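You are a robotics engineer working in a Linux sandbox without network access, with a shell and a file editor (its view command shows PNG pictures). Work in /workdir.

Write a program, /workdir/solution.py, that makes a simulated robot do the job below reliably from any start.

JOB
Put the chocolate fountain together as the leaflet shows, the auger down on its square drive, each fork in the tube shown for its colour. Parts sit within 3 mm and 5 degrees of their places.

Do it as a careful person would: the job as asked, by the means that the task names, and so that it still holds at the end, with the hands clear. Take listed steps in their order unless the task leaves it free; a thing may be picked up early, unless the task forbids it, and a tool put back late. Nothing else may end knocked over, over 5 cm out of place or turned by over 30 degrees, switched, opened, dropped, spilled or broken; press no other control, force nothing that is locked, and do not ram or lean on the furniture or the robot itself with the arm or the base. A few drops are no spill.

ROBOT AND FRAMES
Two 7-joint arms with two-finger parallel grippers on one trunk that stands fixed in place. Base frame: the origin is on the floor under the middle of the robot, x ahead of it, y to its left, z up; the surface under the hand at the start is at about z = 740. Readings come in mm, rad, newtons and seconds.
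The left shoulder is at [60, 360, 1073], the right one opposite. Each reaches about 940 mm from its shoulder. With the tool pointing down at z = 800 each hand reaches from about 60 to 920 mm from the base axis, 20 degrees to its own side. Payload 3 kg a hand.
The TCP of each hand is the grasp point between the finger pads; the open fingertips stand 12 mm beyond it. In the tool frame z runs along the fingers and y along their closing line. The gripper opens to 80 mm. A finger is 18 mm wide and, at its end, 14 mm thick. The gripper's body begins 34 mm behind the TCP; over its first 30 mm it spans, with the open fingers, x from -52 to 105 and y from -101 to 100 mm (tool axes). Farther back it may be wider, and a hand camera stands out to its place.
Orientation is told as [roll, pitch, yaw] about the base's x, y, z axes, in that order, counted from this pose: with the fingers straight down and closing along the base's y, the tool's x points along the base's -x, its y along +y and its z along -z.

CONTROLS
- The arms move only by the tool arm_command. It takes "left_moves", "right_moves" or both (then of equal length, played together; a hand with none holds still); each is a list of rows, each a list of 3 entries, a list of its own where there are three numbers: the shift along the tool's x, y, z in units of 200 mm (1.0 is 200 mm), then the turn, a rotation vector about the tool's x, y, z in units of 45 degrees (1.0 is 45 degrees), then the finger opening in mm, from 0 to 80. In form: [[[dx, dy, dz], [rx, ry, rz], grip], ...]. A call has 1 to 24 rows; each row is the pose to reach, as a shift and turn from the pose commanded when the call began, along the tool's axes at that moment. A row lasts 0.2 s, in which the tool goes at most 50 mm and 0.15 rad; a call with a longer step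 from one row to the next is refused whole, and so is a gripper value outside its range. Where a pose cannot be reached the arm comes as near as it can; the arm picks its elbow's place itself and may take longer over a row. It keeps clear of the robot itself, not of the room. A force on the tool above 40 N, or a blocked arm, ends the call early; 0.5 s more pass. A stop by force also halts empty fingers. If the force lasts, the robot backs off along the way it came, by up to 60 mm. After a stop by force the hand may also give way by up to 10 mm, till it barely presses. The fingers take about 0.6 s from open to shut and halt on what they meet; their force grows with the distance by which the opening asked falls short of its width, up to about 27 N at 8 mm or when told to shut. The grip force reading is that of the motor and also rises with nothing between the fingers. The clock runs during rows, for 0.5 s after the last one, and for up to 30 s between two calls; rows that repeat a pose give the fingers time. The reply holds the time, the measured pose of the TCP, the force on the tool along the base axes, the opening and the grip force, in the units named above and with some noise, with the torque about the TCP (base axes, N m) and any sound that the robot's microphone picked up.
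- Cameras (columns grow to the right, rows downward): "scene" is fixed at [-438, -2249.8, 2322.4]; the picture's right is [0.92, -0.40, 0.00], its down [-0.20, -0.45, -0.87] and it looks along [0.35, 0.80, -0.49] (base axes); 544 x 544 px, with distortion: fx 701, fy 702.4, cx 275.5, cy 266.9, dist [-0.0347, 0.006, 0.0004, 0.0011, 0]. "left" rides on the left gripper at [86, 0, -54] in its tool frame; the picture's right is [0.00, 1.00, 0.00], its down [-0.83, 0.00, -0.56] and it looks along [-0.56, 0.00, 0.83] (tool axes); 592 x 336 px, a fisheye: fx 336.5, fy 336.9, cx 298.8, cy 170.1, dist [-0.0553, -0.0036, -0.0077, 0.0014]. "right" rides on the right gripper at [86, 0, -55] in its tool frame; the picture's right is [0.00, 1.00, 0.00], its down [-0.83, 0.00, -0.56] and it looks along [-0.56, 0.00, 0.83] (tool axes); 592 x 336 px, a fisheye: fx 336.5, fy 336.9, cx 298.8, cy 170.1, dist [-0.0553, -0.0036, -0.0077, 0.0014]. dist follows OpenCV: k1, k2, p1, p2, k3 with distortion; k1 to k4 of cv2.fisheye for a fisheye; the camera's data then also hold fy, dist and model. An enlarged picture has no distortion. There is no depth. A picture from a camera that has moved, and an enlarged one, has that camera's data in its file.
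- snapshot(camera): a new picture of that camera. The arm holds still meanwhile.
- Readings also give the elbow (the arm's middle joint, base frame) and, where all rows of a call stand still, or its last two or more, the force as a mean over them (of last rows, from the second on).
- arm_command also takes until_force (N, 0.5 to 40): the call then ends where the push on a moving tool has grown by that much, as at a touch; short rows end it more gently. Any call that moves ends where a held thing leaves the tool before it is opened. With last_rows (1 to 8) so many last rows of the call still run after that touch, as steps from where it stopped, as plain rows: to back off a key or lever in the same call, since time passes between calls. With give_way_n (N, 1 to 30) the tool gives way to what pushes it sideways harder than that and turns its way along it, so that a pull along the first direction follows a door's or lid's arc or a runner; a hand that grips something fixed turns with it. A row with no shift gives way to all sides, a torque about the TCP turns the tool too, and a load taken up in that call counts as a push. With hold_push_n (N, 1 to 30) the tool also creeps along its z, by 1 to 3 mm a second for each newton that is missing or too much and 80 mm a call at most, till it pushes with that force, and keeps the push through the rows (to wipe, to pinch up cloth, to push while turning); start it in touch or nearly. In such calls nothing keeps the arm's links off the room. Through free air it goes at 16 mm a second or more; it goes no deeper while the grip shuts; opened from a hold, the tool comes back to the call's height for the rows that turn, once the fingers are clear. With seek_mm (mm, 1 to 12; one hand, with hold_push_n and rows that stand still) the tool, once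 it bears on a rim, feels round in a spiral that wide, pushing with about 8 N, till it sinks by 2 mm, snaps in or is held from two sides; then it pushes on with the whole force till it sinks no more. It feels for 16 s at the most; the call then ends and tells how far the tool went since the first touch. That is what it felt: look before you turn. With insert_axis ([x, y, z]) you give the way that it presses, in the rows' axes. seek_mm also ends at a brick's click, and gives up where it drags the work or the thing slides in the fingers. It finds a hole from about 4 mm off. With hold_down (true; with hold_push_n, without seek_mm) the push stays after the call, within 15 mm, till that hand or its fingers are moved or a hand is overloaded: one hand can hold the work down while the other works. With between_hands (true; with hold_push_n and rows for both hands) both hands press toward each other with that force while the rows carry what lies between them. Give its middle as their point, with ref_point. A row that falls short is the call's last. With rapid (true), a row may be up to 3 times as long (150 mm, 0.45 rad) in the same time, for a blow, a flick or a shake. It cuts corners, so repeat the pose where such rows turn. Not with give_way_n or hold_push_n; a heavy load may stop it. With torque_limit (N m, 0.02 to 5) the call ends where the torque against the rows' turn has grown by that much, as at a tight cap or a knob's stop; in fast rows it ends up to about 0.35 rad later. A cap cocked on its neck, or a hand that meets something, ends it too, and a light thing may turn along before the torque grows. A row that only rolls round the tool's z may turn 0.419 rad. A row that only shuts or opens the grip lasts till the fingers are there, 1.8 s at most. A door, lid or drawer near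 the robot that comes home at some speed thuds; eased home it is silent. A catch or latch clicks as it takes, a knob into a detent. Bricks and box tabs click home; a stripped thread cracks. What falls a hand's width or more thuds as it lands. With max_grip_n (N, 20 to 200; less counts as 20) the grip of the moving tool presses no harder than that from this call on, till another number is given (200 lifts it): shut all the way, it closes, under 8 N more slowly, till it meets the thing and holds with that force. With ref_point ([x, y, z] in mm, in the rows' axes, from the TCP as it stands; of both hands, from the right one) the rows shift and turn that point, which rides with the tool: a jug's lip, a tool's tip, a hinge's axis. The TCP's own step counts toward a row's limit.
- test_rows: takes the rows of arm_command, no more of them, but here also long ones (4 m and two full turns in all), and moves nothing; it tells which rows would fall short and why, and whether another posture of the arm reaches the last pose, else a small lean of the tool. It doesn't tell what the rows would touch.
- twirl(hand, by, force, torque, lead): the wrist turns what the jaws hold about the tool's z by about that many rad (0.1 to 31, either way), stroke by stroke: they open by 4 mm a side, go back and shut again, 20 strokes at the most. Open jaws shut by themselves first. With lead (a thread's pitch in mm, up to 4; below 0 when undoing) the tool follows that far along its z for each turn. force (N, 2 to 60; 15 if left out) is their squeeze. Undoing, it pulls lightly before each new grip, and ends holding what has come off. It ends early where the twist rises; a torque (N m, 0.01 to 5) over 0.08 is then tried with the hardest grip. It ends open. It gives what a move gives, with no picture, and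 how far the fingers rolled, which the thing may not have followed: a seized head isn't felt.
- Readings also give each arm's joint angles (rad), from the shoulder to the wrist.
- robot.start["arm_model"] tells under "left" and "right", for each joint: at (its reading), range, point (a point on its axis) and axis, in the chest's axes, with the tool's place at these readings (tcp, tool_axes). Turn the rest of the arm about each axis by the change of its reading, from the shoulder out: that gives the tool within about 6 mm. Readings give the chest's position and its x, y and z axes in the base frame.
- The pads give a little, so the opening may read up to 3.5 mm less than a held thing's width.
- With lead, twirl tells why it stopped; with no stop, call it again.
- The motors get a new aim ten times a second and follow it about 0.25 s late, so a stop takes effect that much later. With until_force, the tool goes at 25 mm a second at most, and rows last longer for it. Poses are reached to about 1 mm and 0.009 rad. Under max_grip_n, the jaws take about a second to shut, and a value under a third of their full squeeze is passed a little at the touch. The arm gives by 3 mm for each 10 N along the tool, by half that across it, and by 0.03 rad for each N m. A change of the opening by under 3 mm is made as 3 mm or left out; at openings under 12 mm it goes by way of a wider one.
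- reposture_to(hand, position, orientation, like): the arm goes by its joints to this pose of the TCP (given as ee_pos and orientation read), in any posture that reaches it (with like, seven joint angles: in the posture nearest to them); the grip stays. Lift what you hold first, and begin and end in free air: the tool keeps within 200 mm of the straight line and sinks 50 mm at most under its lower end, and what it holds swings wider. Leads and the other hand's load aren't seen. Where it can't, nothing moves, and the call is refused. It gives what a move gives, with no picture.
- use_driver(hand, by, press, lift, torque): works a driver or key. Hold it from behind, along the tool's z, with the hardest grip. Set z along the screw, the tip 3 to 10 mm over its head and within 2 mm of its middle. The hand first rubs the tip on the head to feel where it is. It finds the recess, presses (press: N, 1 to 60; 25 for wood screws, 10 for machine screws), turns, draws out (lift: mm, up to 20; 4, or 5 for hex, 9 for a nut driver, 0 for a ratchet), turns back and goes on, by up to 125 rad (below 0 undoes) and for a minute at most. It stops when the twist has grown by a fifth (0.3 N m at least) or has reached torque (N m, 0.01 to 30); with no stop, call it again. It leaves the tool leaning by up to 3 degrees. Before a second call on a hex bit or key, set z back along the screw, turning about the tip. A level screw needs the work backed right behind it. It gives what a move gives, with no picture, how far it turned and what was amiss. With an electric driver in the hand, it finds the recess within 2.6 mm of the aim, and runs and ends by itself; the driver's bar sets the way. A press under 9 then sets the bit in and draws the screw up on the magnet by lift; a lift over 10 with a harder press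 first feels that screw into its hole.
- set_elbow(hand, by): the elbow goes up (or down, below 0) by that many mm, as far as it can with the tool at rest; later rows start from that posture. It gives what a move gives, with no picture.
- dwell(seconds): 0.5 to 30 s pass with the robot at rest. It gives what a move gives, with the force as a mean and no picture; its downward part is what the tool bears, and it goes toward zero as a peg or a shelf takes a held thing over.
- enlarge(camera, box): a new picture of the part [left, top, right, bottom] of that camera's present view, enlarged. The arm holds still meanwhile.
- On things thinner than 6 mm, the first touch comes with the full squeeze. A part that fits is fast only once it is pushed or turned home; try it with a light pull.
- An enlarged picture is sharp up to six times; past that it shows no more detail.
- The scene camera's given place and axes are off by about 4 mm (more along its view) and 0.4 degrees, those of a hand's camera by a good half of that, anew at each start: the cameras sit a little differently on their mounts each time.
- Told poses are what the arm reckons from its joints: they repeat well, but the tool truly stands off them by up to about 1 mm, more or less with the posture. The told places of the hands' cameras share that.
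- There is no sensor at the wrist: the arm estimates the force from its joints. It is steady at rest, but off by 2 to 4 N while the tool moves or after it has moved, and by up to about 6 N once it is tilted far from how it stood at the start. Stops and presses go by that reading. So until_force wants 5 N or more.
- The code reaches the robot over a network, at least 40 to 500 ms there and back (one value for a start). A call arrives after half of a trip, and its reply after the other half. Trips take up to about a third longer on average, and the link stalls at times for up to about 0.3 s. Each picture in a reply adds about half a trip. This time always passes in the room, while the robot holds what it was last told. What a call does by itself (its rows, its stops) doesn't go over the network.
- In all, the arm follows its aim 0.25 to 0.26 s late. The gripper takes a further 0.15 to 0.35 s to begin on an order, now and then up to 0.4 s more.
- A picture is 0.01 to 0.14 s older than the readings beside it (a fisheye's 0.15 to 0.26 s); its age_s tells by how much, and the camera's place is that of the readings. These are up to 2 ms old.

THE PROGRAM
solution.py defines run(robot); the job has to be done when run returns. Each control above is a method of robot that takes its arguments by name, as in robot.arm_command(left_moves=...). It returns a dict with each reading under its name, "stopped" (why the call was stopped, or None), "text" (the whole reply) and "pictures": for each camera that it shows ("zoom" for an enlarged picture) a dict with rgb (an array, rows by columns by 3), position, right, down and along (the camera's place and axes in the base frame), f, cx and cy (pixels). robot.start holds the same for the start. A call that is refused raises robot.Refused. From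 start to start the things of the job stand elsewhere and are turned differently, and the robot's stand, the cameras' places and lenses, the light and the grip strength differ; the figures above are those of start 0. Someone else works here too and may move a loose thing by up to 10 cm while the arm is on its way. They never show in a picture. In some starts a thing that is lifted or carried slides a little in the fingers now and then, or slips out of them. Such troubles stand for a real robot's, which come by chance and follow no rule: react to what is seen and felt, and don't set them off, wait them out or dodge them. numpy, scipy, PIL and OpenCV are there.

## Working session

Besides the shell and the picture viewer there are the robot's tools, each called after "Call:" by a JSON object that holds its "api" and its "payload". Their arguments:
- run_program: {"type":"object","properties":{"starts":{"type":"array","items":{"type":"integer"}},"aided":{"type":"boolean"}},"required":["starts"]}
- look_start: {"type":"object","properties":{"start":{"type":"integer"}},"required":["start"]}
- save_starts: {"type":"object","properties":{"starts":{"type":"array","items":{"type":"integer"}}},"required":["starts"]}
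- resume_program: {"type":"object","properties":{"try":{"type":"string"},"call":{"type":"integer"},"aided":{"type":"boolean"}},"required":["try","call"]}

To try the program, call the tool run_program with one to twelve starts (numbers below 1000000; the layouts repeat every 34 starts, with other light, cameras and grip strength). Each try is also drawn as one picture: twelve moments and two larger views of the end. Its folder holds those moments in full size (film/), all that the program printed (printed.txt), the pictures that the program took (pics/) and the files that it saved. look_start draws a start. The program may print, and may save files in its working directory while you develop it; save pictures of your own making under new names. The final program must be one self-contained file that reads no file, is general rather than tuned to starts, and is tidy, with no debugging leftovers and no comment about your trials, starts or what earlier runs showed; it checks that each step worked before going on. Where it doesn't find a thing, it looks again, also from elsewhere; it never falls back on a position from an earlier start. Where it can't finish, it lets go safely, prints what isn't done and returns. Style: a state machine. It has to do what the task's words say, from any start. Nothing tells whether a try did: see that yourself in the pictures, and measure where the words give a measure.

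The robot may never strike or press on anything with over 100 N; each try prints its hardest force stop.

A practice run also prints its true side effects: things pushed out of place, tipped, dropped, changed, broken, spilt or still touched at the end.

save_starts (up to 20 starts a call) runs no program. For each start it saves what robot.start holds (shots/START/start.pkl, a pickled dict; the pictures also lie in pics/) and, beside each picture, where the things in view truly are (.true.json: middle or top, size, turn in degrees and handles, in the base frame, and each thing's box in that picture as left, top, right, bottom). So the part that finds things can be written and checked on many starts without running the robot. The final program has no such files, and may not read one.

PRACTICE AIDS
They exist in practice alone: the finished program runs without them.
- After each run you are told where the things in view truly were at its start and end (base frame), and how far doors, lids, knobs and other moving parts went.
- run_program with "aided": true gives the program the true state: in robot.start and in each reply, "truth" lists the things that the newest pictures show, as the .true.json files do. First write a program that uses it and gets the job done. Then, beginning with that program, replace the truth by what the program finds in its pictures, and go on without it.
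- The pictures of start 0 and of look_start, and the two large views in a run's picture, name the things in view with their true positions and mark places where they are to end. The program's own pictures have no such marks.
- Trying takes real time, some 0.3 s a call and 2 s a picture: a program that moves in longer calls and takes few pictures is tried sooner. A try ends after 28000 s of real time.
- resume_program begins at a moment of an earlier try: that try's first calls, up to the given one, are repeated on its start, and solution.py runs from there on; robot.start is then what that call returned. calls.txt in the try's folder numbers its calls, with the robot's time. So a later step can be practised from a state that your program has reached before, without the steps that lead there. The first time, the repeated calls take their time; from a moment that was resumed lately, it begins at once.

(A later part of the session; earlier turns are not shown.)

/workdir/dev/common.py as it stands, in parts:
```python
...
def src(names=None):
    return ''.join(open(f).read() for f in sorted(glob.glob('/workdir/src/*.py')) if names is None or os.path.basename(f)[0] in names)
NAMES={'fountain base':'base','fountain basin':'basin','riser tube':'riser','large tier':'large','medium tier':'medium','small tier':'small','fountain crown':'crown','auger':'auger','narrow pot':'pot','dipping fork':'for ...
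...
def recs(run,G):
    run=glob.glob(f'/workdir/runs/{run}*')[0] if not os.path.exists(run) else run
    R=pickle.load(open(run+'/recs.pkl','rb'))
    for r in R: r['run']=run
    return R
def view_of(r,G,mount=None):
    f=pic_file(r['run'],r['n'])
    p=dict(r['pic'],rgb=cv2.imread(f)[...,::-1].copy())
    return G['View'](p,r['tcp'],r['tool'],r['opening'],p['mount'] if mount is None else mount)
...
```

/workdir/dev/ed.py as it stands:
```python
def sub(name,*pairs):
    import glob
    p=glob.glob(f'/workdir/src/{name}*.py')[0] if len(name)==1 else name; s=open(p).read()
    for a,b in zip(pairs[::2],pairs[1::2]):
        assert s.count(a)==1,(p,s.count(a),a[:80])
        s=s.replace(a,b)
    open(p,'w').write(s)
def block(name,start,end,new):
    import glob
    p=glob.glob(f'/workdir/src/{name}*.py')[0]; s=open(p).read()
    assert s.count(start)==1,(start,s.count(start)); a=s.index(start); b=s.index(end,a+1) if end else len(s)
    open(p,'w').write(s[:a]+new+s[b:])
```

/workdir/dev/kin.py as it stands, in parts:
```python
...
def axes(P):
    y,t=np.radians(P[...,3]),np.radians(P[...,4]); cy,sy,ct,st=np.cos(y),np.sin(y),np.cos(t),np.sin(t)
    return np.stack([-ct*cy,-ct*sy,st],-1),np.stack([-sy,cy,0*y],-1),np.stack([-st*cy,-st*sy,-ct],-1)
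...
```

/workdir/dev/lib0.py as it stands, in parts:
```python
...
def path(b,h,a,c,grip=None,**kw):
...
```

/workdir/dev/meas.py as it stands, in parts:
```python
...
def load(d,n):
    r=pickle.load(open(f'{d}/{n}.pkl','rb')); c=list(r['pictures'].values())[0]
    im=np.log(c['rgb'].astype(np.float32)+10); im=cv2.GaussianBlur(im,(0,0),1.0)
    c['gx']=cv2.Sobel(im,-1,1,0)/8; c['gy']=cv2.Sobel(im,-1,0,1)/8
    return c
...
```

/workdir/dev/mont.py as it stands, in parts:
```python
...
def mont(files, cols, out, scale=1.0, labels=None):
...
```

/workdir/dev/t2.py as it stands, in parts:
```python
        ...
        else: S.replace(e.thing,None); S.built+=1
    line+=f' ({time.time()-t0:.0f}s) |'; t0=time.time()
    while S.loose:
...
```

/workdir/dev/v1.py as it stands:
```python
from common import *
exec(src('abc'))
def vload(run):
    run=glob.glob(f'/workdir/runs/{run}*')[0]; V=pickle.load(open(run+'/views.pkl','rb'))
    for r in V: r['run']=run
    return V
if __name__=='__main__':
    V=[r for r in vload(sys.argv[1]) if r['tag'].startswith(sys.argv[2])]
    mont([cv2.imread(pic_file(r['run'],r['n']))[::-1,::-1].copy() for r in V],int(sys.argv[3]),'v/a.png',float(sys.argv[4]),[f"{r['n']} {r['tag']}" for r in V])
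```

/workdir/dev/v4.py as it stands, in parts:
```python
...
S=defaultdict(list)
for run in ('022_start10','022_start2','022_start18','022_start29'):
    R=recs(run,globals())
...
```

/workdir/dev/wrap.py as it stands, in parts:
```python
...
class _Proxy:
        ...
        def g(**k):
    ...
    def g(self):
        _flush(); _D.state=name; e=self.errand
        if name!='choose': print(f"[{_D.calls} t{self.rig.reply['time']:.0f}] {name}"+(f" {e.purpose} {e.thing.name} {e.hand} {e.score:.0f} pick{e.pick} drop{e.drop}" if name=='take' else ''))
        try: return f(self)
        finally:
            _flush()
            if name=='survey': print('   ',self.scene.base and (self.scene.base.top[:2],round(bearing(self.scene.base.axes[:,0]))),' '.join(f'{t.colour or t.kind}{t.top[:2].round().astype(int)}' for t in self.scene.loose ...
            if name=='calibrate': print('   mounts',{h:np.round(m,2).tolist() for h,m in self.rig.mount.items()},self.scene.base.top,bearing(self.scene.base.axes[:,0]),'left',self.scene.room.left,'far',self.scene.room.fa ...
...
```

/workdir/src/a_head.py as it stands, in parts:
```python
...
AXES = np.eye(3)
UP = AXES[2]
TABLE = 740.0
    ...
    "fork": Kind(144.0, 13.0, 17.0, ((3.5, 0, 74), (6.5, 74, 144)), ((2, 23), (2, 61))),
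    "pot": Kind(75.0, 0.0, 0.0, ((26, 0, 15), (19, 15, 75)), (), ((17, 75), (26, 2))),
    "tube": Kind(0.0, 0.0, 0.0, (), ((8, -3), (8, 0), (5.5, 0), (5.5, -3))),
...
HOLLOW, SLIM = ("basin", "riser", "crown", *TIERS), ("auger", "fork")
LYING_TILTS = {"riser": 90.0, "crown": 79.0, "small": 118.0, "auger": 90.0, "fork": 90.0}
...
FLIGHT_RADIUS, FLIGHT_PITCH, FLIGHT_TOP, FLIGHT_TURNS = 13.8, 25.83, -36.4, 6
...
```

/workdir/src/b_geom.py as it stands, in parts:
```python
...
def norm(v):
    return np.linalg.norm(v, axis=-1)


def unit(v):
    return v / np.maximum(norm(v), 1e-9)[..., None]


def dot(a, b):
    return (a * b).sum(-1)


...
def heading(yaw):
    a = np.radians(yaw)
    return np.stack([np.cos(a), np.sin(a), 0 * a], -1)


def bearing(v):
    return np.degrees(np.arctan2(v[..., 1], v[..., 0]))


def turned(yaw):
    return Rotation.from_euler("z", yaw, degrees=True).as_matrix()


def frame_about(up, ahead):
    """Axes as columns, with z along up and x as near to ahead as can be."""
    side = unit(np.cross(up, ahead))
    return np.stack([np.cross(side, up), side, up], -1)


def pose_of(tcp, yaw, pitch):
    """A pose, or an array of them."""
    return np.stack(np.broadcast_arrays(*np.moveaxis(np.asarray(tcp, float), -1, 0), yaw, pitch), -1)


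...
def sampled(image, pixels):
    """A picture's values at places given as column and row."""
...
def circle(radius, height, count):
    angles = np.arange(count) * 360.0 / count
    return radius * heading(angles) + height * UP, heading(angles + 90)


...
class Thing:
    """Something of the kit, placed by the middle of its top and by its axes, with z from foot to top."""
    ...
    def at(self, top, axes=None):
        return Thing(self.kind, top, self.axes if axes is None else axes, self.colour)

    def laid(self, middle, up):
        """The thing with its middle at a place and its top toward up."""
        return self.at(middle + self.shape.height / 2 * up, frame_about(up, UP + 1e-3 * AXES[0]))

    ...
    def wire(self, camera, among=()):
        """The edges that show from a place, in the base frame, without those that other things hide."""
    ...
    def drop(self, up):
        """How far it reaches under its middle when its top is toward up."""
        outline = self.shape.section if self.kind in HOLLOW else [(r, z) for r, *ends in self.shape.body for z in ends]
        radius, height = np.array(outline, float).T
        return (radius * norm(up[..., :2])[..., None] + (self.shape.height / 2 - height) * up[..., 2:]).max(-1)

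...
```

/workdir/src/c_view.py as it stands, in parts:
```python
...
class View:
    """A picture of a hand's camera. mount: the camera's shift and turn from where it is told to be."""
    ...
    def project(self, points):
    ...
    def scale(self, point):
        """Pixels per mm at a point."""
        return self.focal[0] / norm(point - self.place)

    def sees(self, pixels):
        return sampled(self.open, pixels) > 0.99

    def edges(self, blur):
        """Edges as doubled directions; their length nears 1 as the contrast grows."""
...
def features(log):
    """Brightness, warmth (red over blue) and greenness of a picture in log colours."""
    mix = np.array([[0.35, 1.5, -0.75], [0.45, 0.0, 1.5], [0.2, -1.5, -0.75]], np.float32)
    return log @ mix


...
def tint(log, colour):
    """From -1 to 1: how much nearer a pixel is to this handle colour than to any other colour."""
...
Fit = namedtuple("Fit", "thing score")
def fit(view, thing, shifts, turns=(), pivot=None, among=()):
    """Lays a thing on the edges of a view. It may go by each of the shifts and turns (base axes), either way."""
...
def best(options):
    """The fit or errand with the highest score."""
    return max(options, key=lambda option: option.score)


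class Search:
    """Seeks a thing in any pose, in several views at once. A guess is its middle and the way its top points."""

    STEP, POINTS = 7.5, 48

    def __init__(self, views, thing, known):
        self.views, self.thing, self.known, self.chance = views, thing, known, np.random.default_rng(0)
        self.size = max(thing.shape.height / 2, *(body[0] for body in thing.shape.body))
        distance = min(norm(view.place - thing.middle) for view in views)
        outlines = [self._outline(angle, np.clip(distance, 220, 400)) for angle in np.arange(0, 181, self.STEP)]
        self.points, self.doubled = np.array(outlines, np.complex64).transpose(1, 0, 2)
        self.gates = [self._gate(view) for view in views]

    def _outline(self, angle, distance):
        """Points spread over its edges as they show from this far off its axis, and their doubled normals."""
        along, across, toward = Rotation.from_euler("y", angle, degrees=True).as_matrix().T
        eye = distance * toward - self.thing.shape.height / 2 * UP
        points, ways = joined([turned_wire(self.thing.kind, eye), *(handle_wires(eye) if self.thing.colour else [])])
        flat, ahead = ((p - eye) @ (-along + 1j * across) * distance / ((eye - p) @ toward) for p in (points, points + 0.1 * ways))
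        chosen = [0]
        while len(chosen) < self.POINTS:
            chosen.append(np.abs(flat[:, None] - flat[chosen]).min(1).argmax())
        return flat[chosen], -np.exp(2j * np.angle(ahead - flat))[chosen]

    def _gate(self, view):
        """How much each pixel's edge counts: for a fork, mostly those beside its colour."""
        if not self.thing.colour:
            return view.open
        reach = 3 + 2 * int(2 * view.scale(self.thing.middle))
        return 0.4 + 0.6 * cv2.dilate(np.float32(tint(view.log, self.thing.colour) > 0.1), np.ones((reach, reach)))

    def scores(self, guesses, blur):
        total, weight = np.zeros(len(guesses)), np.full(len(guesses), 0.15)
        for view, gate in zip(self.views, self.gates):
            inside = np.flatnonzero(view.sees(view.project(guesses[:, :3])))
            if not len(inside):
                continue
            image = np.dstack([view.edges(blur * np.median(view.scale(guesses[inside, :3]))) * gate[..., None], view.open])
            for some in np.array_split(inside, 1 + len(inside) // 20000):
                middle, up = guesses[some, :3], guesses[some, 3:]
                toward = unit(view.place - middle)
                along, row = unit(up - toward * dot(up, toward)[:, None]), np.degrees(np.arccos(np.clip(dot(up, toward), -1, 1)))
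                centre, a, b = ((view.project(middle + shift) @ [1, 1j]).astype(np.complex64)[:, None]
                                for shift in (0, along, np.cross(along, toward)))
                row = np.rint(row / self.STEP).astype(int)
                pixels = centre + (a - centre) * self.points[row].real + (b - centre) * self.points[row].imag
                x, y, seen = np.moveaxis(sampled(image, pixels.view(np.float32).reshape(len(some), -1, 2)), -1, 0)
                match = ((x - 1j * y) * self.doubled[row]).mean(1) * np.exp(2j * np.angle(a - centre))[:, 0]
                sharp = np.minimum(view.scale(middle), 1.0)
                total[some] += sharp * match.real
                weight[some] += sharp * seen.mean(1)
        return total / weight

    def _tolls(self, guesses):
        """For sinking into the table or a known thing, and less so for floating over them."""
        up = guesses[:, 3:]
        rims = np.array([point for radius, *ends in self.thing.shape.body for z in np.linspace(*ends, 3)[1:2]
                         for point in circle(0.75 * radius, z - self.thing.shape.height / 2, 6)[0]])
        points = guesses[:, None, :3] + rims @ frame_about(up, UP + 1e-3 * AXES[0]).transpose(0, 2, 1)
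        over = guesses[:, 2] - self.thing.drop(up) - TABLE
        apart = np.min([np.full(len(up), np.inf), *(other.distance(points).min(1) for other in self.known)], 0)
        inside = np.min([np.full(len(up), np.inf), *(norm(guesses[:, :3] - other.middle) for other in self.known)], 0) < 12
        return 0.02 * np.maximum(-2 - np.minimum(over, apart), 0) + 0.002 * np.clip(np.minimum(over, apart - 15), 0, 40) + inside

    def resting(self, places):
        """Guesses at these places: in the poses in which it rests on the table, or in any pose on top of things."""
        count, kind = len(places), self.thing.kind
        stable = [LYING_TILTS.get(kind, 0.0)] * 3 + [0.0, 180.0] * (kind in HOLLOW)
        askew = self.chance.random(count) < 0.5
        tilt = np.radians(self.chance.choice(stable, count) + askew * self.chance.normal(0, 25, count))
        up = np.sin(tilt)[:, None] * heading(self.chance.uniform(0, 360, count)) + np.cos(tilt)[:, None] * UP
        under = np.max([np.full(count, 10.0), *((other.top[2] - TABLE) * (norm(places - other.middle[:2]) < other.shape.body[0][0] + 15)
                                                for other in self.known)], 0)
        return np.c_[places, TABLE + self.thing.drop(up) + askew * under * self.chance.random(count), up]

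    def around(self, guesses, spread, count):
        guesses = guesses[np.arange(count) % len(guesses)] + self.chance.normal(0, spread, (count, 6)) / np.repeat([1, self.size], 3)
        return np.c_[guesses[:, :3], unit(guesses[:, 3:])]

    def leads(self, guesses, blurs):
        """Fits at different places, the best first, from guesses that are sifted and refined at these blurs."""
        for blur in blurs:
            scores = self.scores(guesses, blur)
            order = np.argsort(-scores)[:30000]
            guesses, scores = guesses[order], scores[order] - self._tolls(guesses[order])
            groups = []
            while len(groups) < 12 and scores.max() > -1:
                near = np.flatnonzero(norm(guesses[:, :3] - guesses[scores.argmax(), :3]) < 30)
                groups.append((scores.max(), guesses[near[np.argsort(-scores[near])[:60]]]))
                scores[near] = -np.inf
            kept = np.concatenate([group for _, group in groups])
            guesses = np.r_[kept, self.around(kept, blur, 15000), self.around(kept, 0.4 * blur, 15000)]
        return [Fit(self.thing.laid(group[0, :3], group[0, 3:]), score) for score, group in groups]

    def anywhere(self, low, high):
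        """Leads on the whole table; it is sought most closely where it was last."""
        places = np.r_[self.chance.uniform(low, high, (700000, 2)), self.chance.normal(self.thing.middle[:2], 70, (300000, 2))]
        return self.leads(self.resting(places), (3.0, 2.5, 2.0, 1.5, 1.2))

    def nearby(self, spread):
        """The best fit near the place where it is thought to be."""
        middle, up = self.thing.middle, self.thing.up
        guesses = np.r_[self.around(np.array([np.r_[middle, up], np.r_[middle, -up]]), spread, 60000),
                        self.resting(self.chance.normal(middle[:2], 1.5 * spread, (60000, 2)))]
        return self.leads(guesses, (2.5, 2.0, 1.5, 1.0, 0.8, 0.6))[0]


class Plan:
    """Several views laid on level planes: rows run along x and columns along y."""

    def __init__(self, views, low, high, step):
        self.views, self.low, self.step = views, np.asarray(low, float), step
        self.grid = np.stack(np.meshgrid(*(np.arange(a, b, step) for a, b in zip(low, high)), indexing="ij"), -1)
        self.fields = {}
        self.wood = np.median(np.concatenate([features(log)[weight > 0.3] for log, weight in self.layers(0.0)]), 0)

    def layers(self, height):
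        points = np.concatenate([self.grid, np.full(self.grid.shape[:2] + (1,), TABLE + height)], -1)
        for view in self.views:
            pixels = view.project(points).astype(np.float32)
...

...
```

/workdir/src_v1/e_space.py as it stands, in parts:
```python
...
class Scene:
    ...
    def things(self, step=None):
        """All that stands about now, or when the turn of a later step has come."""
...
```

View /workdir/v/a.png

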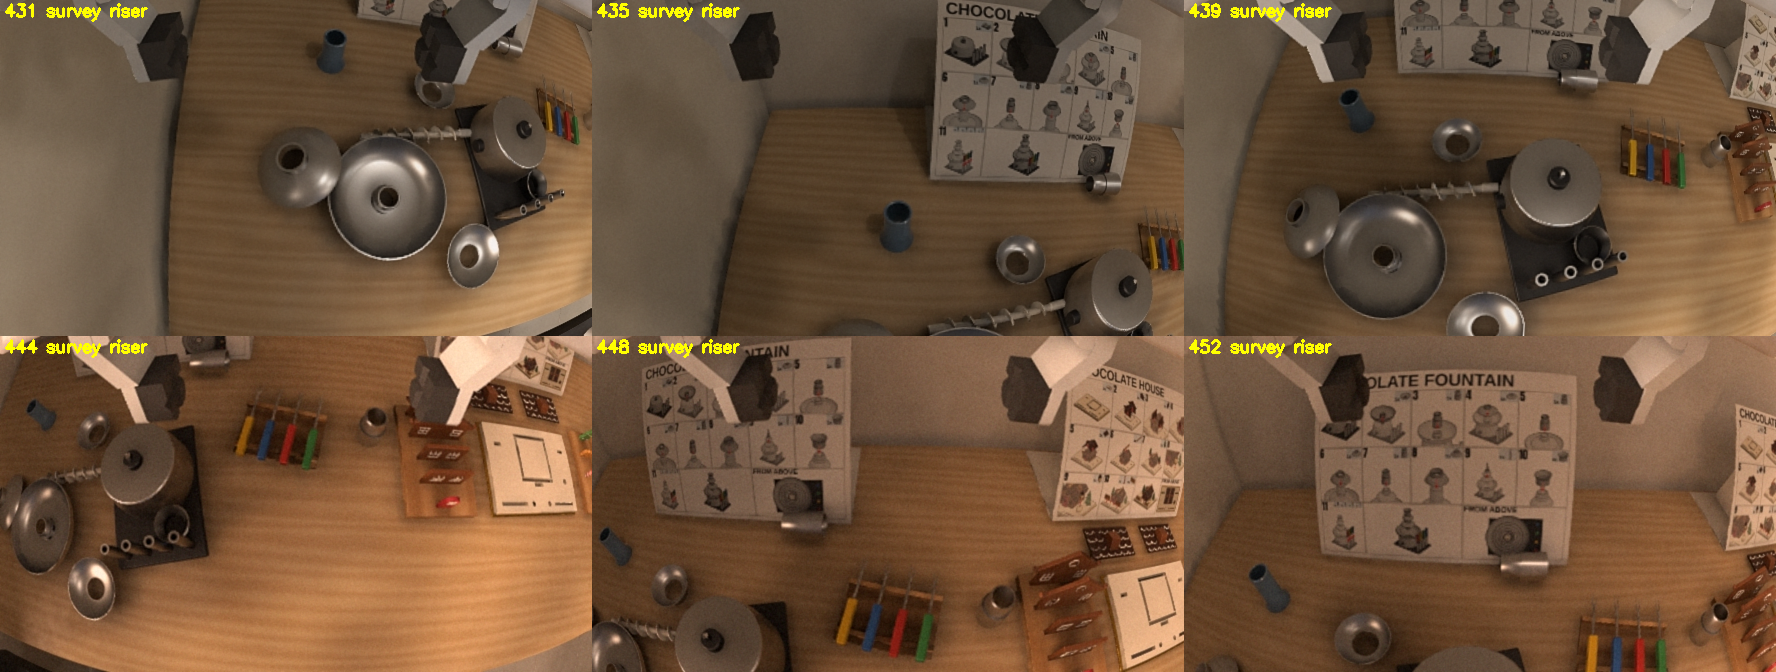

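```bash
cd /workdir/dev; python - <<'E'
from ed import *
block('c','class Search:','class Plan:','''class Search:
    """Seeks a thing in any pose, in several views at once, by the edges that known things don't account for.

    A guess is the thing's middle, the way its top points, and its spin about that.
    """

    STEP, POINTS = 7.5, 56

    def __init__(self, views, thing, known):
        self.views, self.thing, self.known, self.chance = views, thing, known, np.random.default_rng(0)
        self.gates = [self._gate(view) for view in views]
        distance = np.clip(min(norm(view.place - thing.middle) for view in views), 220, 400)
        self.spins = np.arange(0.0, 360.0, 20.0) if thing.kind in SLIM else np.zeros(1)
        outlines = [[self._outline(spin, slant, distance) for spin in self.spins] for slant in np.arange(0, 181, self.STEP)]
        self.points, self.doubled = np.moveaxis(np.array(outlines, np.complex64), 2, 0)

    def _outline(self, spin, slant, distance):
        """Points spread over its edges as they show from this side, and their doubled normals."""
        along, across, toward = Rotation.from_euler("yz", [slant, spin], degrees=True).as_matrix().T
        eye = distance * toward
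        points, ways = self.thing.at(self.thing.shape.height / 2 * UP, AXES).wire(eye)
        flat, ahead = (p @ (1j * across - along) * distance / (distance - p @ toward) for p in (points, points + 0.1 * ways))
        chosen, apart = [], np.full(len(flat), np.inf)
        for _ in range(self.POINTS):
            chosen.append(apart.argmax())
            apart = np.minimum(apart, np.abs(flat - flat[chosen[-1]]))
        return flat[chosen], -np.exp(2j * np.angle(ahead - flat))[chosen]

    def _gate(self, view):
        """How much each pixel's edge counts: little on known things, and for a fork most beside its colour."""
        gate, reach = np.ones_like(view.open), 1 + 2 * int(1 + 2 * view.scale(self.thing.middle))
        if self.thing.colour:
            return 0.4 + 0.6 * cv2.dilate(np.float32(tint(view.log, self.thing.colour) > 0.1), np.ones((reach, reach)))
        for other in self.known:
            points, ways = other.wire(view.place, self.known)
            half = 0.07 * norm(points - other.middle)[:, None] * ways
            strokes = np.clip(view.project(np.stack([points - half, points + half], 1)), -1e4, 1e4)
            cv2.polylines(gate, strokes.round().astype(np.int32), False, 0.3, reach)
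        return gate

    def scores(self, guesses, blur):
        total, weight = np.zeros(len(guesses)), np.full(len(guesses), 0.15)
        for view, gate in zip(self.views, self.gates):
            inside = np.flatnonzero(view.sees(view.project(guesses[:, :3])))
            if not len(inside):
                continue
            image = np.dstack([view.edges(blur * np.median(view.scale(guesses[inside, :3]))) * gate[..., None], view.open])
            for some in np.array_split(inside, 1 + len(inside) // 20000):
                middle, up = guesses[some, :3], guesses[some, 3:6]
                toward = unit(view.place - middle)
                along, eye = unit(up - toward * dot(up, toward)[:, None]), (toward[:, None] @ leaning(up))[:, 0]
                side = (np.rint(np.degrees(np.arccos(np.clip(eye[:, 2], -1, 1))) / self.STEP).astype(int),
                        np.rint((bearing(eye) - guesses[some, 6]) / 360 * len(self.spins)).astype(int) % len(self.spins))
                centre, a, b = ((view.project(middle + shift) @ [1, 1j])[:, None] for shift in (0, along, np.cross(along, toward)))
                pixels = np.complex64(centre) + np.complex64(a - centre) * self.points[side].real + np.complex64(b - centre) * self.points[side].imag
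                x, y, seen = np.moveaxis(sampled(image, pixels.view(np.float32).reshape(len(some), -1, 2)), -1, 0)
                match = ((x - 1j * y) * self.doubled[side]).mean(1) * np.exp(2j * np.angle(a - centre))[:, 0]
                sharp = np.minimum(view.scale(middle), 1.0)
                total[some] += sharp * match.real
                weight[some] += sharp * seen.mean(1)
        return total / weight

    def _tolls(self, guesses):
        """For sinking into the table or a known thing, and less so for floating over them."""
        middle, up = guesses[:, :3], guesses[:, 3:6]
        core = np.concatenate([circle(0.75 * radius, (low + high - self.thing.shape.height) / 2, 6)[0] for radius, low, high in self.thing.shape.body])
        points = middle[:, None] + core @ leaning(up).transpose(0, 2, 1)
        over = middle[:, 2] - self.thing.drop(up) - TABLE
        apart = np.min([other.distance(points).min(1) for other in self.known], 0)
        return 0.02 * np.maximum(-2 - np.minimum(over, apart), 0) + 0.002 * np.clip(np.minimum(over, apart - 15), 0, 40)

    def resting(self, places):
        """Guesses at these places: in the poses in which it rests on the table, or in any pose on top of things."""
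        count, kind = len(places), self.thing.kind
        stable = [LYING_TILTS.get(kind, 0.0)] * 3 + [0.0, 180.0] * (kind in HOLLOW)
        askew = self.chance.random(count) < 0.5
        tilt = np.radians(self.chance.choice(stable, count) + askew * self.chance.normal(0, 25, count))
        up = np.sin(tilt)[:, None] * heading(self.chance.uniform(0, 360, count)) + np.cos(tilt)[:, None] * UP
        under = np.max([np.where(norm(places - other.middle[:2]) < other.shape.body[0][0] + 15, other.top[2] - TABLE, 15)
                        for other in self.known], 0)
        return np.c_[places, TABLE + self.thing.drop(up) + askew * under * self.chance.random(count), up, self.chance.uniform(0, 360, count)]

    def around(self, guesses, spread, count):
        size = max(self.thing.shape.height / 2, *(body[0] for body in self.thing.shape.body))
        steps = self.chance.normal(0, spread, (count, 7)) * [1, 1, 1, 1 / size, 1 / size, 1 / size, 15]
        guesses = guesses[np.arange(count) % len(guesses)] + steps
        guesses[:, 3:6] = unit(guesses[:, 3:6])
        if self.thing.kind == "auger":
            screwed = self.chance.normal(0, 8, count) * (self.chance.random(count) < 0.3)
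            guesses += screwed[:, None] * np.c_[guesses[:, 3:6], np.zeros((count, 3)), np.full(count, 360 / FLIGHT_PITCH)]
        return guesses

    def leads(self, guesses, blurs):
        """Fits at different places, the best first, from guesses that are sifted and refined at these blurs."""
        for blur in blurs:
            scores = self.scores(guesses, blur)
            order = np.argsort(-scores)[:30000]
            guesses, scores, groups = guesses[order], scores[order] - self._tolls(guesses[order]), []
            while len(groups) < 24 and scores.max() > -1:
                near = np.flatnonzero(norm((guesses - guesses[scores.argmax()])[:, :6] * [1, 1, 1, 25, 25, 25]) < 25)
                groups.append((scores.max(), guesses[near[np.argsort(-scores[near])[:25]]]))
                scores[near] = -np.inf
            kept = np.concatenate([group for _, group in groups])
            guesses = np.r_[kept, self.around(kept, blur, 20000), self.around(kept, 0.4 * blur, 20000)]
        return [Fit(self.thing.laid(group[0, :3], group[0, 3:6], group[0, 6]), score) for score, group in groups]

    def anywhere(self, low, high):
        """Leads on the whole table; it is sought most closely where it was last."""
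        places = np.r_[self.chance.uniform(low, high, (1000000, 2)), self.chance.normal(self.thing.middle[:2], 70, (400000, 2))]
        return self.leads(self.resting(places), BLURS)

    def nearby(self, spread):
        """The best fit near the place where it is thought to be."""
        middle, up = self.thing.middle, self.thing.up
        guesses = np.r_[self.around(np.array([np.r_[middle, up, 0], np.r_[middle, -up, 0]]), spread, 60000),
                        self.resting(self.chance.normal(middle[:2], 1.5 * spread, (60000, 2)))]
        return self.leads(guesses, (2.0, 1.5, 1.2, 1.0, 0.8, 0.6))[0]


''')
sub('b','''    def laid(self, middle, up):
        """The thing with its middle at a place and its top toward up."""
        return self.at(middle + self.shape.height / 2 * up, frame_about(up, UP + 1e-3 * AXES[0]))''','''    def laid(self, middle, up, spin=0.0):
        """The thing with its middle at a place and its top toward up."""
        return self.at(middle + self.shape.height / 2 * up, leaning(up) @ turned(spin))''',
'''def pose_of(tcp''','''def leaning(up):
    """Axes as columns, with z along up and y level."""
    return frame_about(up, UP + 1e-4 * AXES[0])


def pose_of(tcp''')
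sub('a','''(), ((17, 75), (26, 2)))''','''((26, 0), (26, 3), (18.6, 30), (18.6, 75), (16, 75), (16, 8)), ((17, 75), (26, 2)))''')
E
cd ..; cat > dev/v5.py <<'E'
from v1 import *
exec(src('abc'))
np.set_printoptions(suppress=True,precision=1,linewidth=200)
BLURS=eval(os.environ.get('B','(2.5,2.0,1.5,1.2,1.0)'))
V=vload(sys.argv[1]); S=[r for r in V if r['tag'].startswith('survey')]
def rep(f,T):
    t=min((t for t in T if NAMES.get(t['name'])==f.thing.kind),key=lambda t:norm(f.thing.middle-t['centre']),default=None)
    return f"{f.score:.2f} {f.thing.middle.round()} t{f.thing.tilt:.0f}"+(f" [err {f.thing.middle-t['centre']} t{t['tilt']}]" if t and norm(f.thing.middle-t['centre'])<25 else '')
def distinct(L):
    o=[]
    for f in L:
        if all(norm(f.thing.middle-g.thing.middle)>30 for g in o): o.append(f)
    return o
if __name__=='__main__':
  for i in range(0,len(S),6):
    G=S[i:i+6]; views=[view_of(r,globals()) for r in G]; T=[t for r in G for t in r['pic']['truth']]; known=[Thing(*k) for k in G[0]['known']]
    extra=[Thing(k,np.array(p,float)) for k,p in (('crown',(500,0,900)),('riser',(650,-100,900)),('auger',(650,100,900)))] if i==len(S)-6 else []
    for th in [Thing(*G[0]['pic']['drop'])]+extra:
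        t0=time.time(); L=distinct(Search(views,th,known).anywhere((290,-500),(1060,700)))
        print(G[0]['n'],th.name,f'{time.time()-t0:.0f}s',' | '.join(rep(f,T) for f in L[:4]),flush=True)
        C=[r for r in V if r['tag'].startswith('close') and 0<r['n']-G[-1]['n']<50 and r['tag'].endswith(th.kind)]
        if C and th not in extra:
            t0=time.time(); cv=[view_of(r,globals()) for r in C]
            for l in L[:2]: print('    close',rep(Search(cv,l.thing,known).nearby(8),T),f'{time.time()-t0:.0f}s')
E
python dev/v5.py 023
```

```text
112 riser 11s 0.38 [1017.   62.  775.] t58 | 0.31 [490. 417. 777.] t5 | 0.30 [841. -82. 781.] t119 | 0.30 [ 690. -494.  783.] t123
197 large tier 13s 0.47 [581.  -8. 843.] t2 | 0.42 [538. 382. 775.] t17 [err [ 2.4  2.3 -3. ] t19] | 0.36 [488. 229. 768.] t169 | 0.30 [962. 387. 770.] t144
    close 0.00 [608. -38. 864.] t5 2s
    close 0.52 [536. 380. 777.] t19 [err [-0.3 -0.2 -1.2] t19] 6s
354 auger 15s 0.34 [323. 579. 753.] t91 | 0.33 [827. -41. 753.] t91 | 0.33 [706. 577. 753.] t90 | 0.32 [370. 578. 753.] t91
    close 0.00 [329. 575. 756.] t92 2s
    close 0.46 [837. -51. 795.] t65 6s
431 riser 14s 0.35 [388. 105. 778.] t145 | 0.31 [864.  81. 787.] t43 | 0.30 [494. -57. 777.] t159 | 0.29 [669. 132. 761.] t89
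474 yellow fork 13s 0.48 [ 683. -146.  746.] t87 [err [-1.2 -3.2 -0.4] t90] | 0.32 [ 613. -125.  745.] t90 | 0.27 [ 674. -213.  762.] t94 [err [-0.9 -2.6  2.4] t90] | 0.26 [ 667. -249.  755.] t87 [err [-0.3 -3.8 -4.7] t90]
    close 0.61 [ 682. -145.  748.] t92 [err [-1.6 -2.3  1.6] t90] 3s
    close 0.52 [ 611. -123.  745.] t88 5s
474 crown 10s 0.44 [676. 125. 767.] t26 | 0.42 [386.  97. 770.] t20 | 0.42 [497. -65. 768.] t5 [err [ 0.8 -0.6 -2.2] t0] | 0.38 [390.  68. 776.] t39
474 riser 11s 0.34 [386.  78. 774.] t69 | 0.31 [864.  80. 789.] t41 | 0.29 [867. -77. 775.] t127 | 0.28 [678. 136. 762.] t92
474 auger 11s 0.34 [316. 579. 753.] t90 | 0.33 [622. 577. 753.] t91 | 0.33 [731. 576. 754.] t92 | 0.32 [667. 576. 753.] t90
```

```bash
cd /workdir; cat > dev/v7.py <<'E'
from v5 import *
def G_(n): 
    G=[r for r in S if r['n']>=n][:6]; return [view_of(r,globals()) for r in G],[Thing(*k) for k in G[0]['known']]
ims=[]
for n,kind,mid,up in ((431,'riser',(810,-87,763),(0,1,0)),(354,'auger',(589,172,757),(0.05,-1,0.03))):
    views,known=G_(n); th=Thing(kind,UP).laid(np.array(mid,float),unit(np.array(up,float))); Q=Search(views,th,known)
    for flip in(1,-1):
        g=Q.around(np.array([np.r_[mid,flip*th.up,0]]),1.5,20000); g[:,6]=np.random.uniform(0,360,len(g))
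        print(kind,flip,[(b,round(Q.scores(g,b).max(),2)) for b in(3,2.5,2,1.5,1,0.7)])
        s=Q.scores(g,1.); k=g[s.argmax()]; print(k,'toll',Q._tolls(k[None]))
        if flip==1: kk=k
    for v in views:
        Q1=Search([v],th,known) if kind=='riser' else None
        if Q1: print(round(Q1.scores(kk[None],1.)[0],2),round(v.scale(kk[:3]),2),end=' | ')
        c=v.project(kk[:3]).astype(int); 
        if v.sees(c[None].astype(float))[0]:
            R=45 if kind=='riser' else 90
            e=v.edges(1.*v.scale(kk[:3])); hsv=np.dstack([(np.degrees(np.arctan2(e[...,1],e[...,0]))%360)/2,np.full(e.shape[:2],255),norm(e)*255]).astype(np.uint8)
            for im in (np.ascontiguousarray(v.rgb[...,::-1]),cv2.cvtColor(hsv,cv2.COLOR_HSV2BGR)):
                ims.append(cv2.resize(cv2.getRectSubPix(im,(2*R,2*R),tuple(map(float,c))),(270,270),interpolation=cv2.INTER_CUBIC))
    print()
mont(ims,6,'v/a.png',1.)
E
python dev/v7.py 023
```

```text
riser 1 [(3, np.float64(0.17)), (2.5, np.float64(0.18)), (2, np.float64(0.19)), (1.5, np.float64(0.2)), (1, np.float64(0.21)), (0.7, np.float64(0.21))]
[808.1 -90.3 760.3   0.    1.    0.  168.2] toll [0.]
riser -1 [(3, np.float64(0.18)), (2.5, np.float64(0.18)), (2, np.float64(0.17)), (1.5, np.float64(0.16)), (1, np.float64(0.16)), (0.7, np.float64(0.16))]
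[812.7 -90.4 763.7  -0.1  -1.    0.  252.5] toll [0.]
0.14 0.42 | 0.29 0.49 | 0.12 0.52 | 0.17 0.51 | 0.15 0.61 | 0.16 0.65 | 
auger 1 [(3, np.float64(0.33)), (2.5, np.float64(0.32)), (2, np.float64(0.32)), (1.5, np.float64(0.32)), (1, np.float64(0.31)), (0.7, np.float64(0.31))]
[589.5 169.1 755.1   0.1  -1.    0.   95.7] toll [0.]
auger -1 [(3, np.float64(0.31)), (2.5, np.float64(0.3)), (2, np.float64(0.29)), (1.5, np.float64(0.29)), (1, np.float64(0.29)), (0.7, np.float64(0.29))]
[588.9 182.4 753.7  -0.1   1.   -0.  103.7] toll [0.]
```

View /workdir/v/a.png

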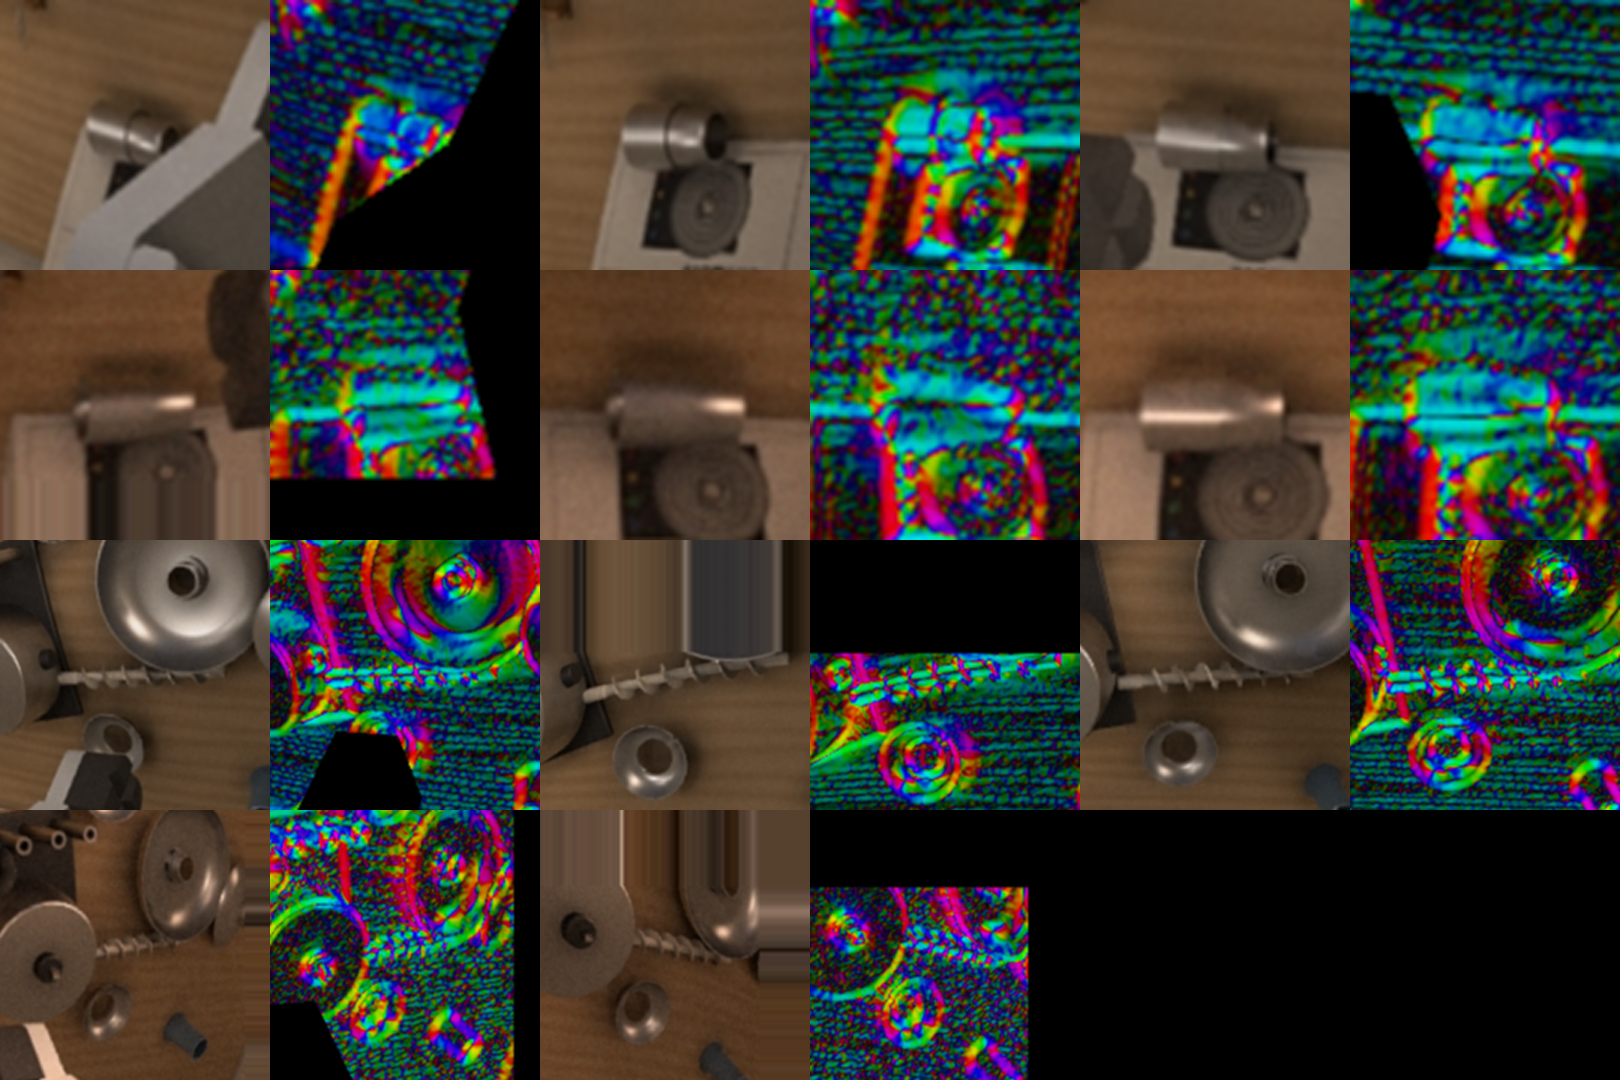

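```bash
cd /workdir; cat > dev/v8.py <<'E'
from v1 import *
import json
exec(src('abcd'))
np.set_printoptions(suppress=True,precision=1,linewidth=200)
def jview(f,mount):
    c=json.load(open(f[:-4]+'.json')); c['rgb']=cv2.imread(f)[...,::-1].copy()
    A=np.array([c[k] for k in('right','down','along')]).T; M=np.array([[0,1,0],[-0.827,0,-0.5623],[-0.5623,0,0.827]]).T
    R=A@M.T; return View(c,np.array(c['position'])-R@[86,0,-54.5],R,80,mount)
def first(run,mounts):
    fs=sorted(f for f in glob.glob(run+'/pics/*.png') if not os.path.basename(f).startswith('000'))[:6]
    return [jview(f,mounts['left' if 'left' in f else 'right']) for f in fs]
def covered(view,things):
    mask=np.zeros_like(view.open)
    for th in things:
        for radius,low,high,*aside in th.shape.body:
            P=np.concatenate([circle(radius+4,z,20)[0] for z in(low-2,high+2)])+np.r_[aside or(0,0),0]
            cv2.fillConvexPoly(mask,cv2.convexHull(np.clip(view.project(th.foot+P@th.axes.T),-2e4,2e4).astype(np.int32)),1.0)
    return mask
def novelty(old,new,known,h=18.):
    po,pn=Plan(old,(290,-500),(1060,700),3.),Plan(new,(290,-500),(1060,700),3.)
    pts=np.concatenate([pn.grid,np.full(pn.grid.shape[:2]+(1,),TABLE+h)],-1); tot=wt=0; parts=[]
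    for v,(lo,wo),(ln,wn) in zip(new,po.layers(h),pn.layers(h)):
        fo,fn=features(lo),features(ln); w=np.minimum(wo,wn)*(1-sampled(covered(v,known),v.project(pts)))
        d=fn-fo; d-=np.median(d[w>0.2],0); wood=np.median(fn[w>0.2],0); e=fn-wood
        differs=norm(d*[0.5,1,1.5])/0.25; non=np.hypot(np.minimum(e[...,1],0),1.5*e[...,2])/0.35
        n=np.clip(np.minimum(differs,non)*1.5-0.5,0,1); tot=tot+w*n; wt=wt+w; parts.append((np.clip(differs*1.5-.5,0,1)*w,np.clip(non*1.5-.5,0,1)*w))
    return tot/(wt+0.08),sum(p[0] for p in parts)/(wt+.08),sum(p[1] for p in parts)/(wt+.08)
if __name__=='__main__':
    V=vload(sys.argv[1]); S=[r for r in V if r['tag'].startswith('survey')]; mounts={r['pic']['hand']:r['pic']['mount'] for r in S}; old=first(S[0]['run'],mounts); ims=[]
    for i in (0,6,len(S)-6):
        G=S[i:i+6]; new=[view_of(r,globals()) for r in G]; known=[Thing(*k) for k in G[0]['known']]
        ims+=[(x[::-1,::-1,None]*[255,255,255]).astype(np.uint8) for x in novelty(old,new,known)]
    mont(ims,3,'v/a.png',1.3)
E
python dev/v8.py 023
```

```text
(no output)
```

View /workdir/v/a.png

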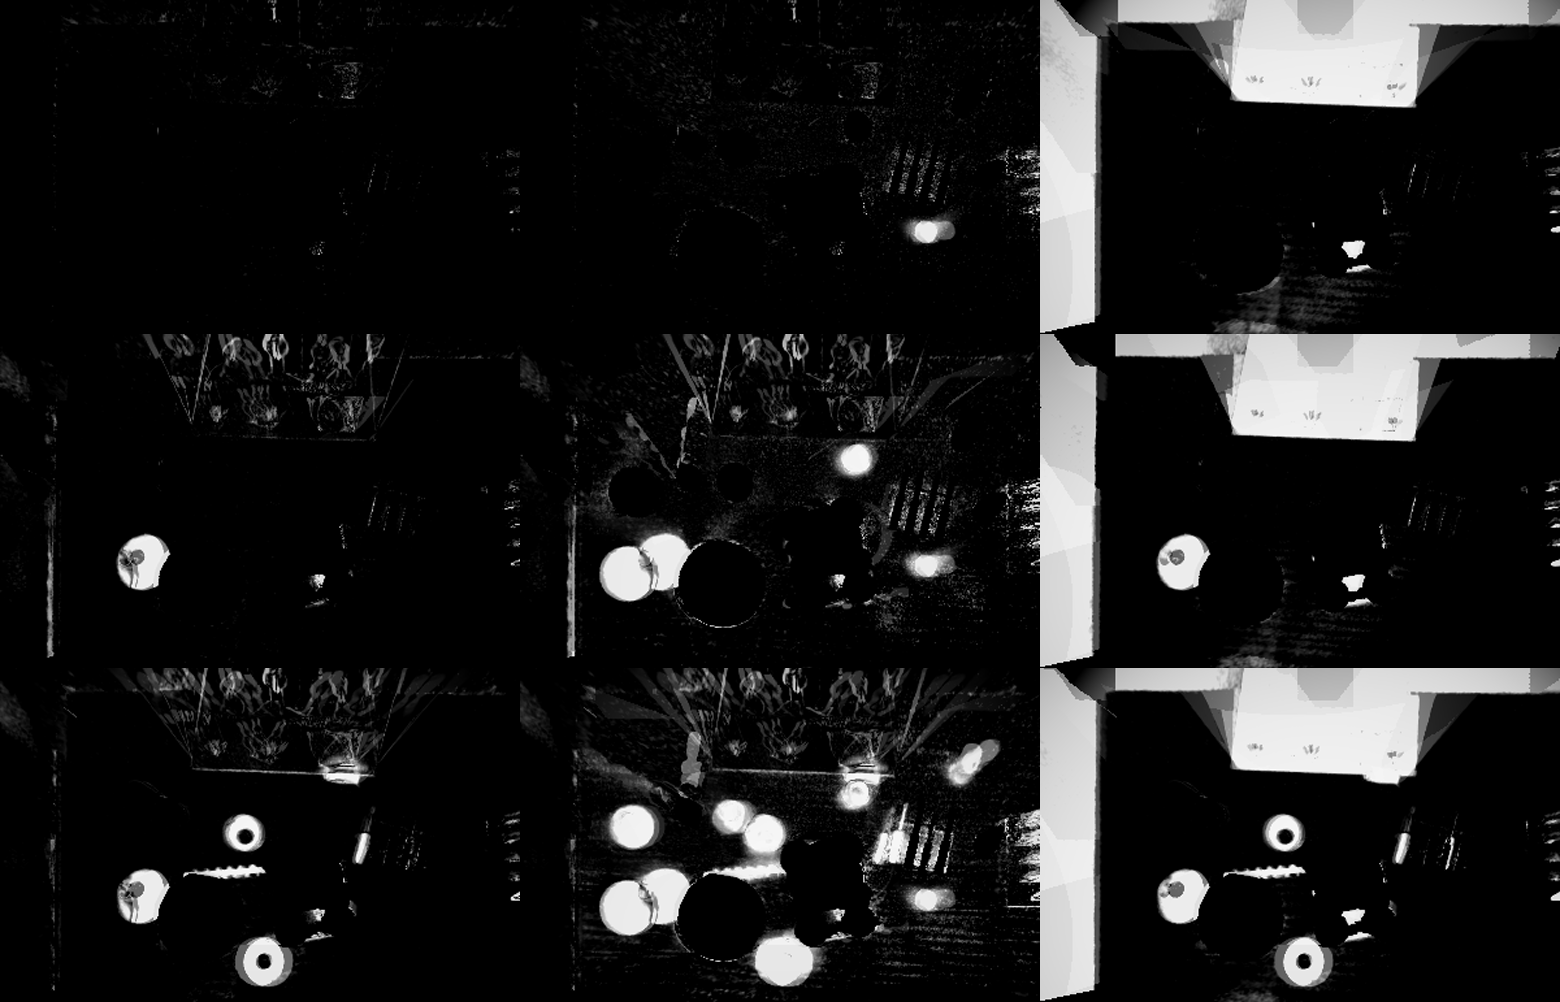

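```bash
cd /workdir; cat > dev/v9.py <<'E'
from v1 import *
exec(src('abc'))
np.set_printoptions(suppress=True,precision=2,linewidth=200)
V={r['n']:r for r in vload('023')}
items=[(view_of(V[n],globals()),Thing(*V[n]['pic']['held']),[]) for n in (337,340)]
for n in (382,385): items.append((view_of(V[n],globals()),Thing('auger',UP).laid(np.array([589.,172,757]),unit(np.array([0.05,-1,0.03]))),[Thing(*k) for k in V[n]['known']]))
for run,n in (('022_start10',443),('022_start10',431),('022_start18',356)):
    r=[r for r in recs(run,globals()) if r['n']==n][-1]; t=[x for x in r['pic']['truth'] if x['name']=='auger'][0]
    th=Thing(*r['found']) if n==443 else Thing('auger',np.array(t['centre'])+102.5*UP)
    items.append((view_of(r,globals()),th,[] if n==443 else [Thing('pot',np.r_[th.top[:2],815])]))
ims=[]
for v,th,among in items:
    F=[fit(v,th.at(th.top,th.axes@turned(a)),AXES*3,list(th.axes.T[:2]*2.5)+[20*th.up],th.middle,among) for a in range(0,360,30)]; f=best(F)
    wrong=best(fit(v,th.at(th.top+20*th.axes[:,1]*s,th.axes@turned(a)),AXES*3,list(th.axes.T[:2]*2.5)+[20*th.up],th.middle,among) for a in range(0,360,90) for s in(-1,1))
    flip=best(fit(v,th.laid(th.middle,-th.up,a),AXES*3,list(th.axes.T[:2]*2.5)+[20*th.up],th.middle,among) for a in range(0,360,30))
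    print(round(f.score,2),'worst phase',round(min(x.score for x in F),2),'aside',round(wrong.score,2),'flip',round(flip.score,2),f.thing.top-th.top)
    P,A=f.thing.wire(v.place,among); px=v.project(P); nn=unit(v.project(P+.1*A)-px)[:,::-1]*[1,-1]; sc=v.scale(P.mean(0))
    s=dot(sampled(v.edges(.15*sc),px[:,None]+sc*np.linspace(-.2,.2,5)[:,None]*nn[:,None]),np.stack([nn[:,0]**2-nn[:,1]**2,2*nn[:,0]*nn[:,1]],-1)[:,None]).max(1)
    im=np.clip(v.rgb[...,::-1]*1.3,0,255).astype(np.uint8).copy()
    for p,x in zip(px,s): cv2.circle(im,(int(p[0]*8),int(p[1]*8)),8,(0,255,0) if x>.5 else (0,200,255) if x>.25 else (0,0,255),-1,cv2.LINE_AA,3)
    c=int(np.clip(np.median(px[:,0]),110,480)); ims.append(im[::-1,c-110:c+110][:,::-1].copy())
mont(ims,7,'v/a.png',1.15)
E
python dev/v9.py
```

```text
0.46 worst phase 0.15 aside 0.28 flip 0.39 [ 0.29 -0.19 -0.23]
0.54 worst phase 0.21 aside 0.28 flip 0.49 [ 0.77 -0.55  0.92]
0.57 worst phase 0.11 aside 0.2 flip 0.5 [1.28 1.62 2.98]
0.57 worst phase 0.19 aside 0.09 flip 0.5 [0.92 1.38 2.63]
0.52 worst phase 0.21 aside 0.17 flip 0.43 [ 0.96 -0.51 -0.11]
0.47 worst phase 0.27 aside 0.08 flip 0.45 [-0.97 -0.06  1.54]
0.49 worst phase 0.28 aside 0.09 flip 0.44 [3.72 0.97 0.94]
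```

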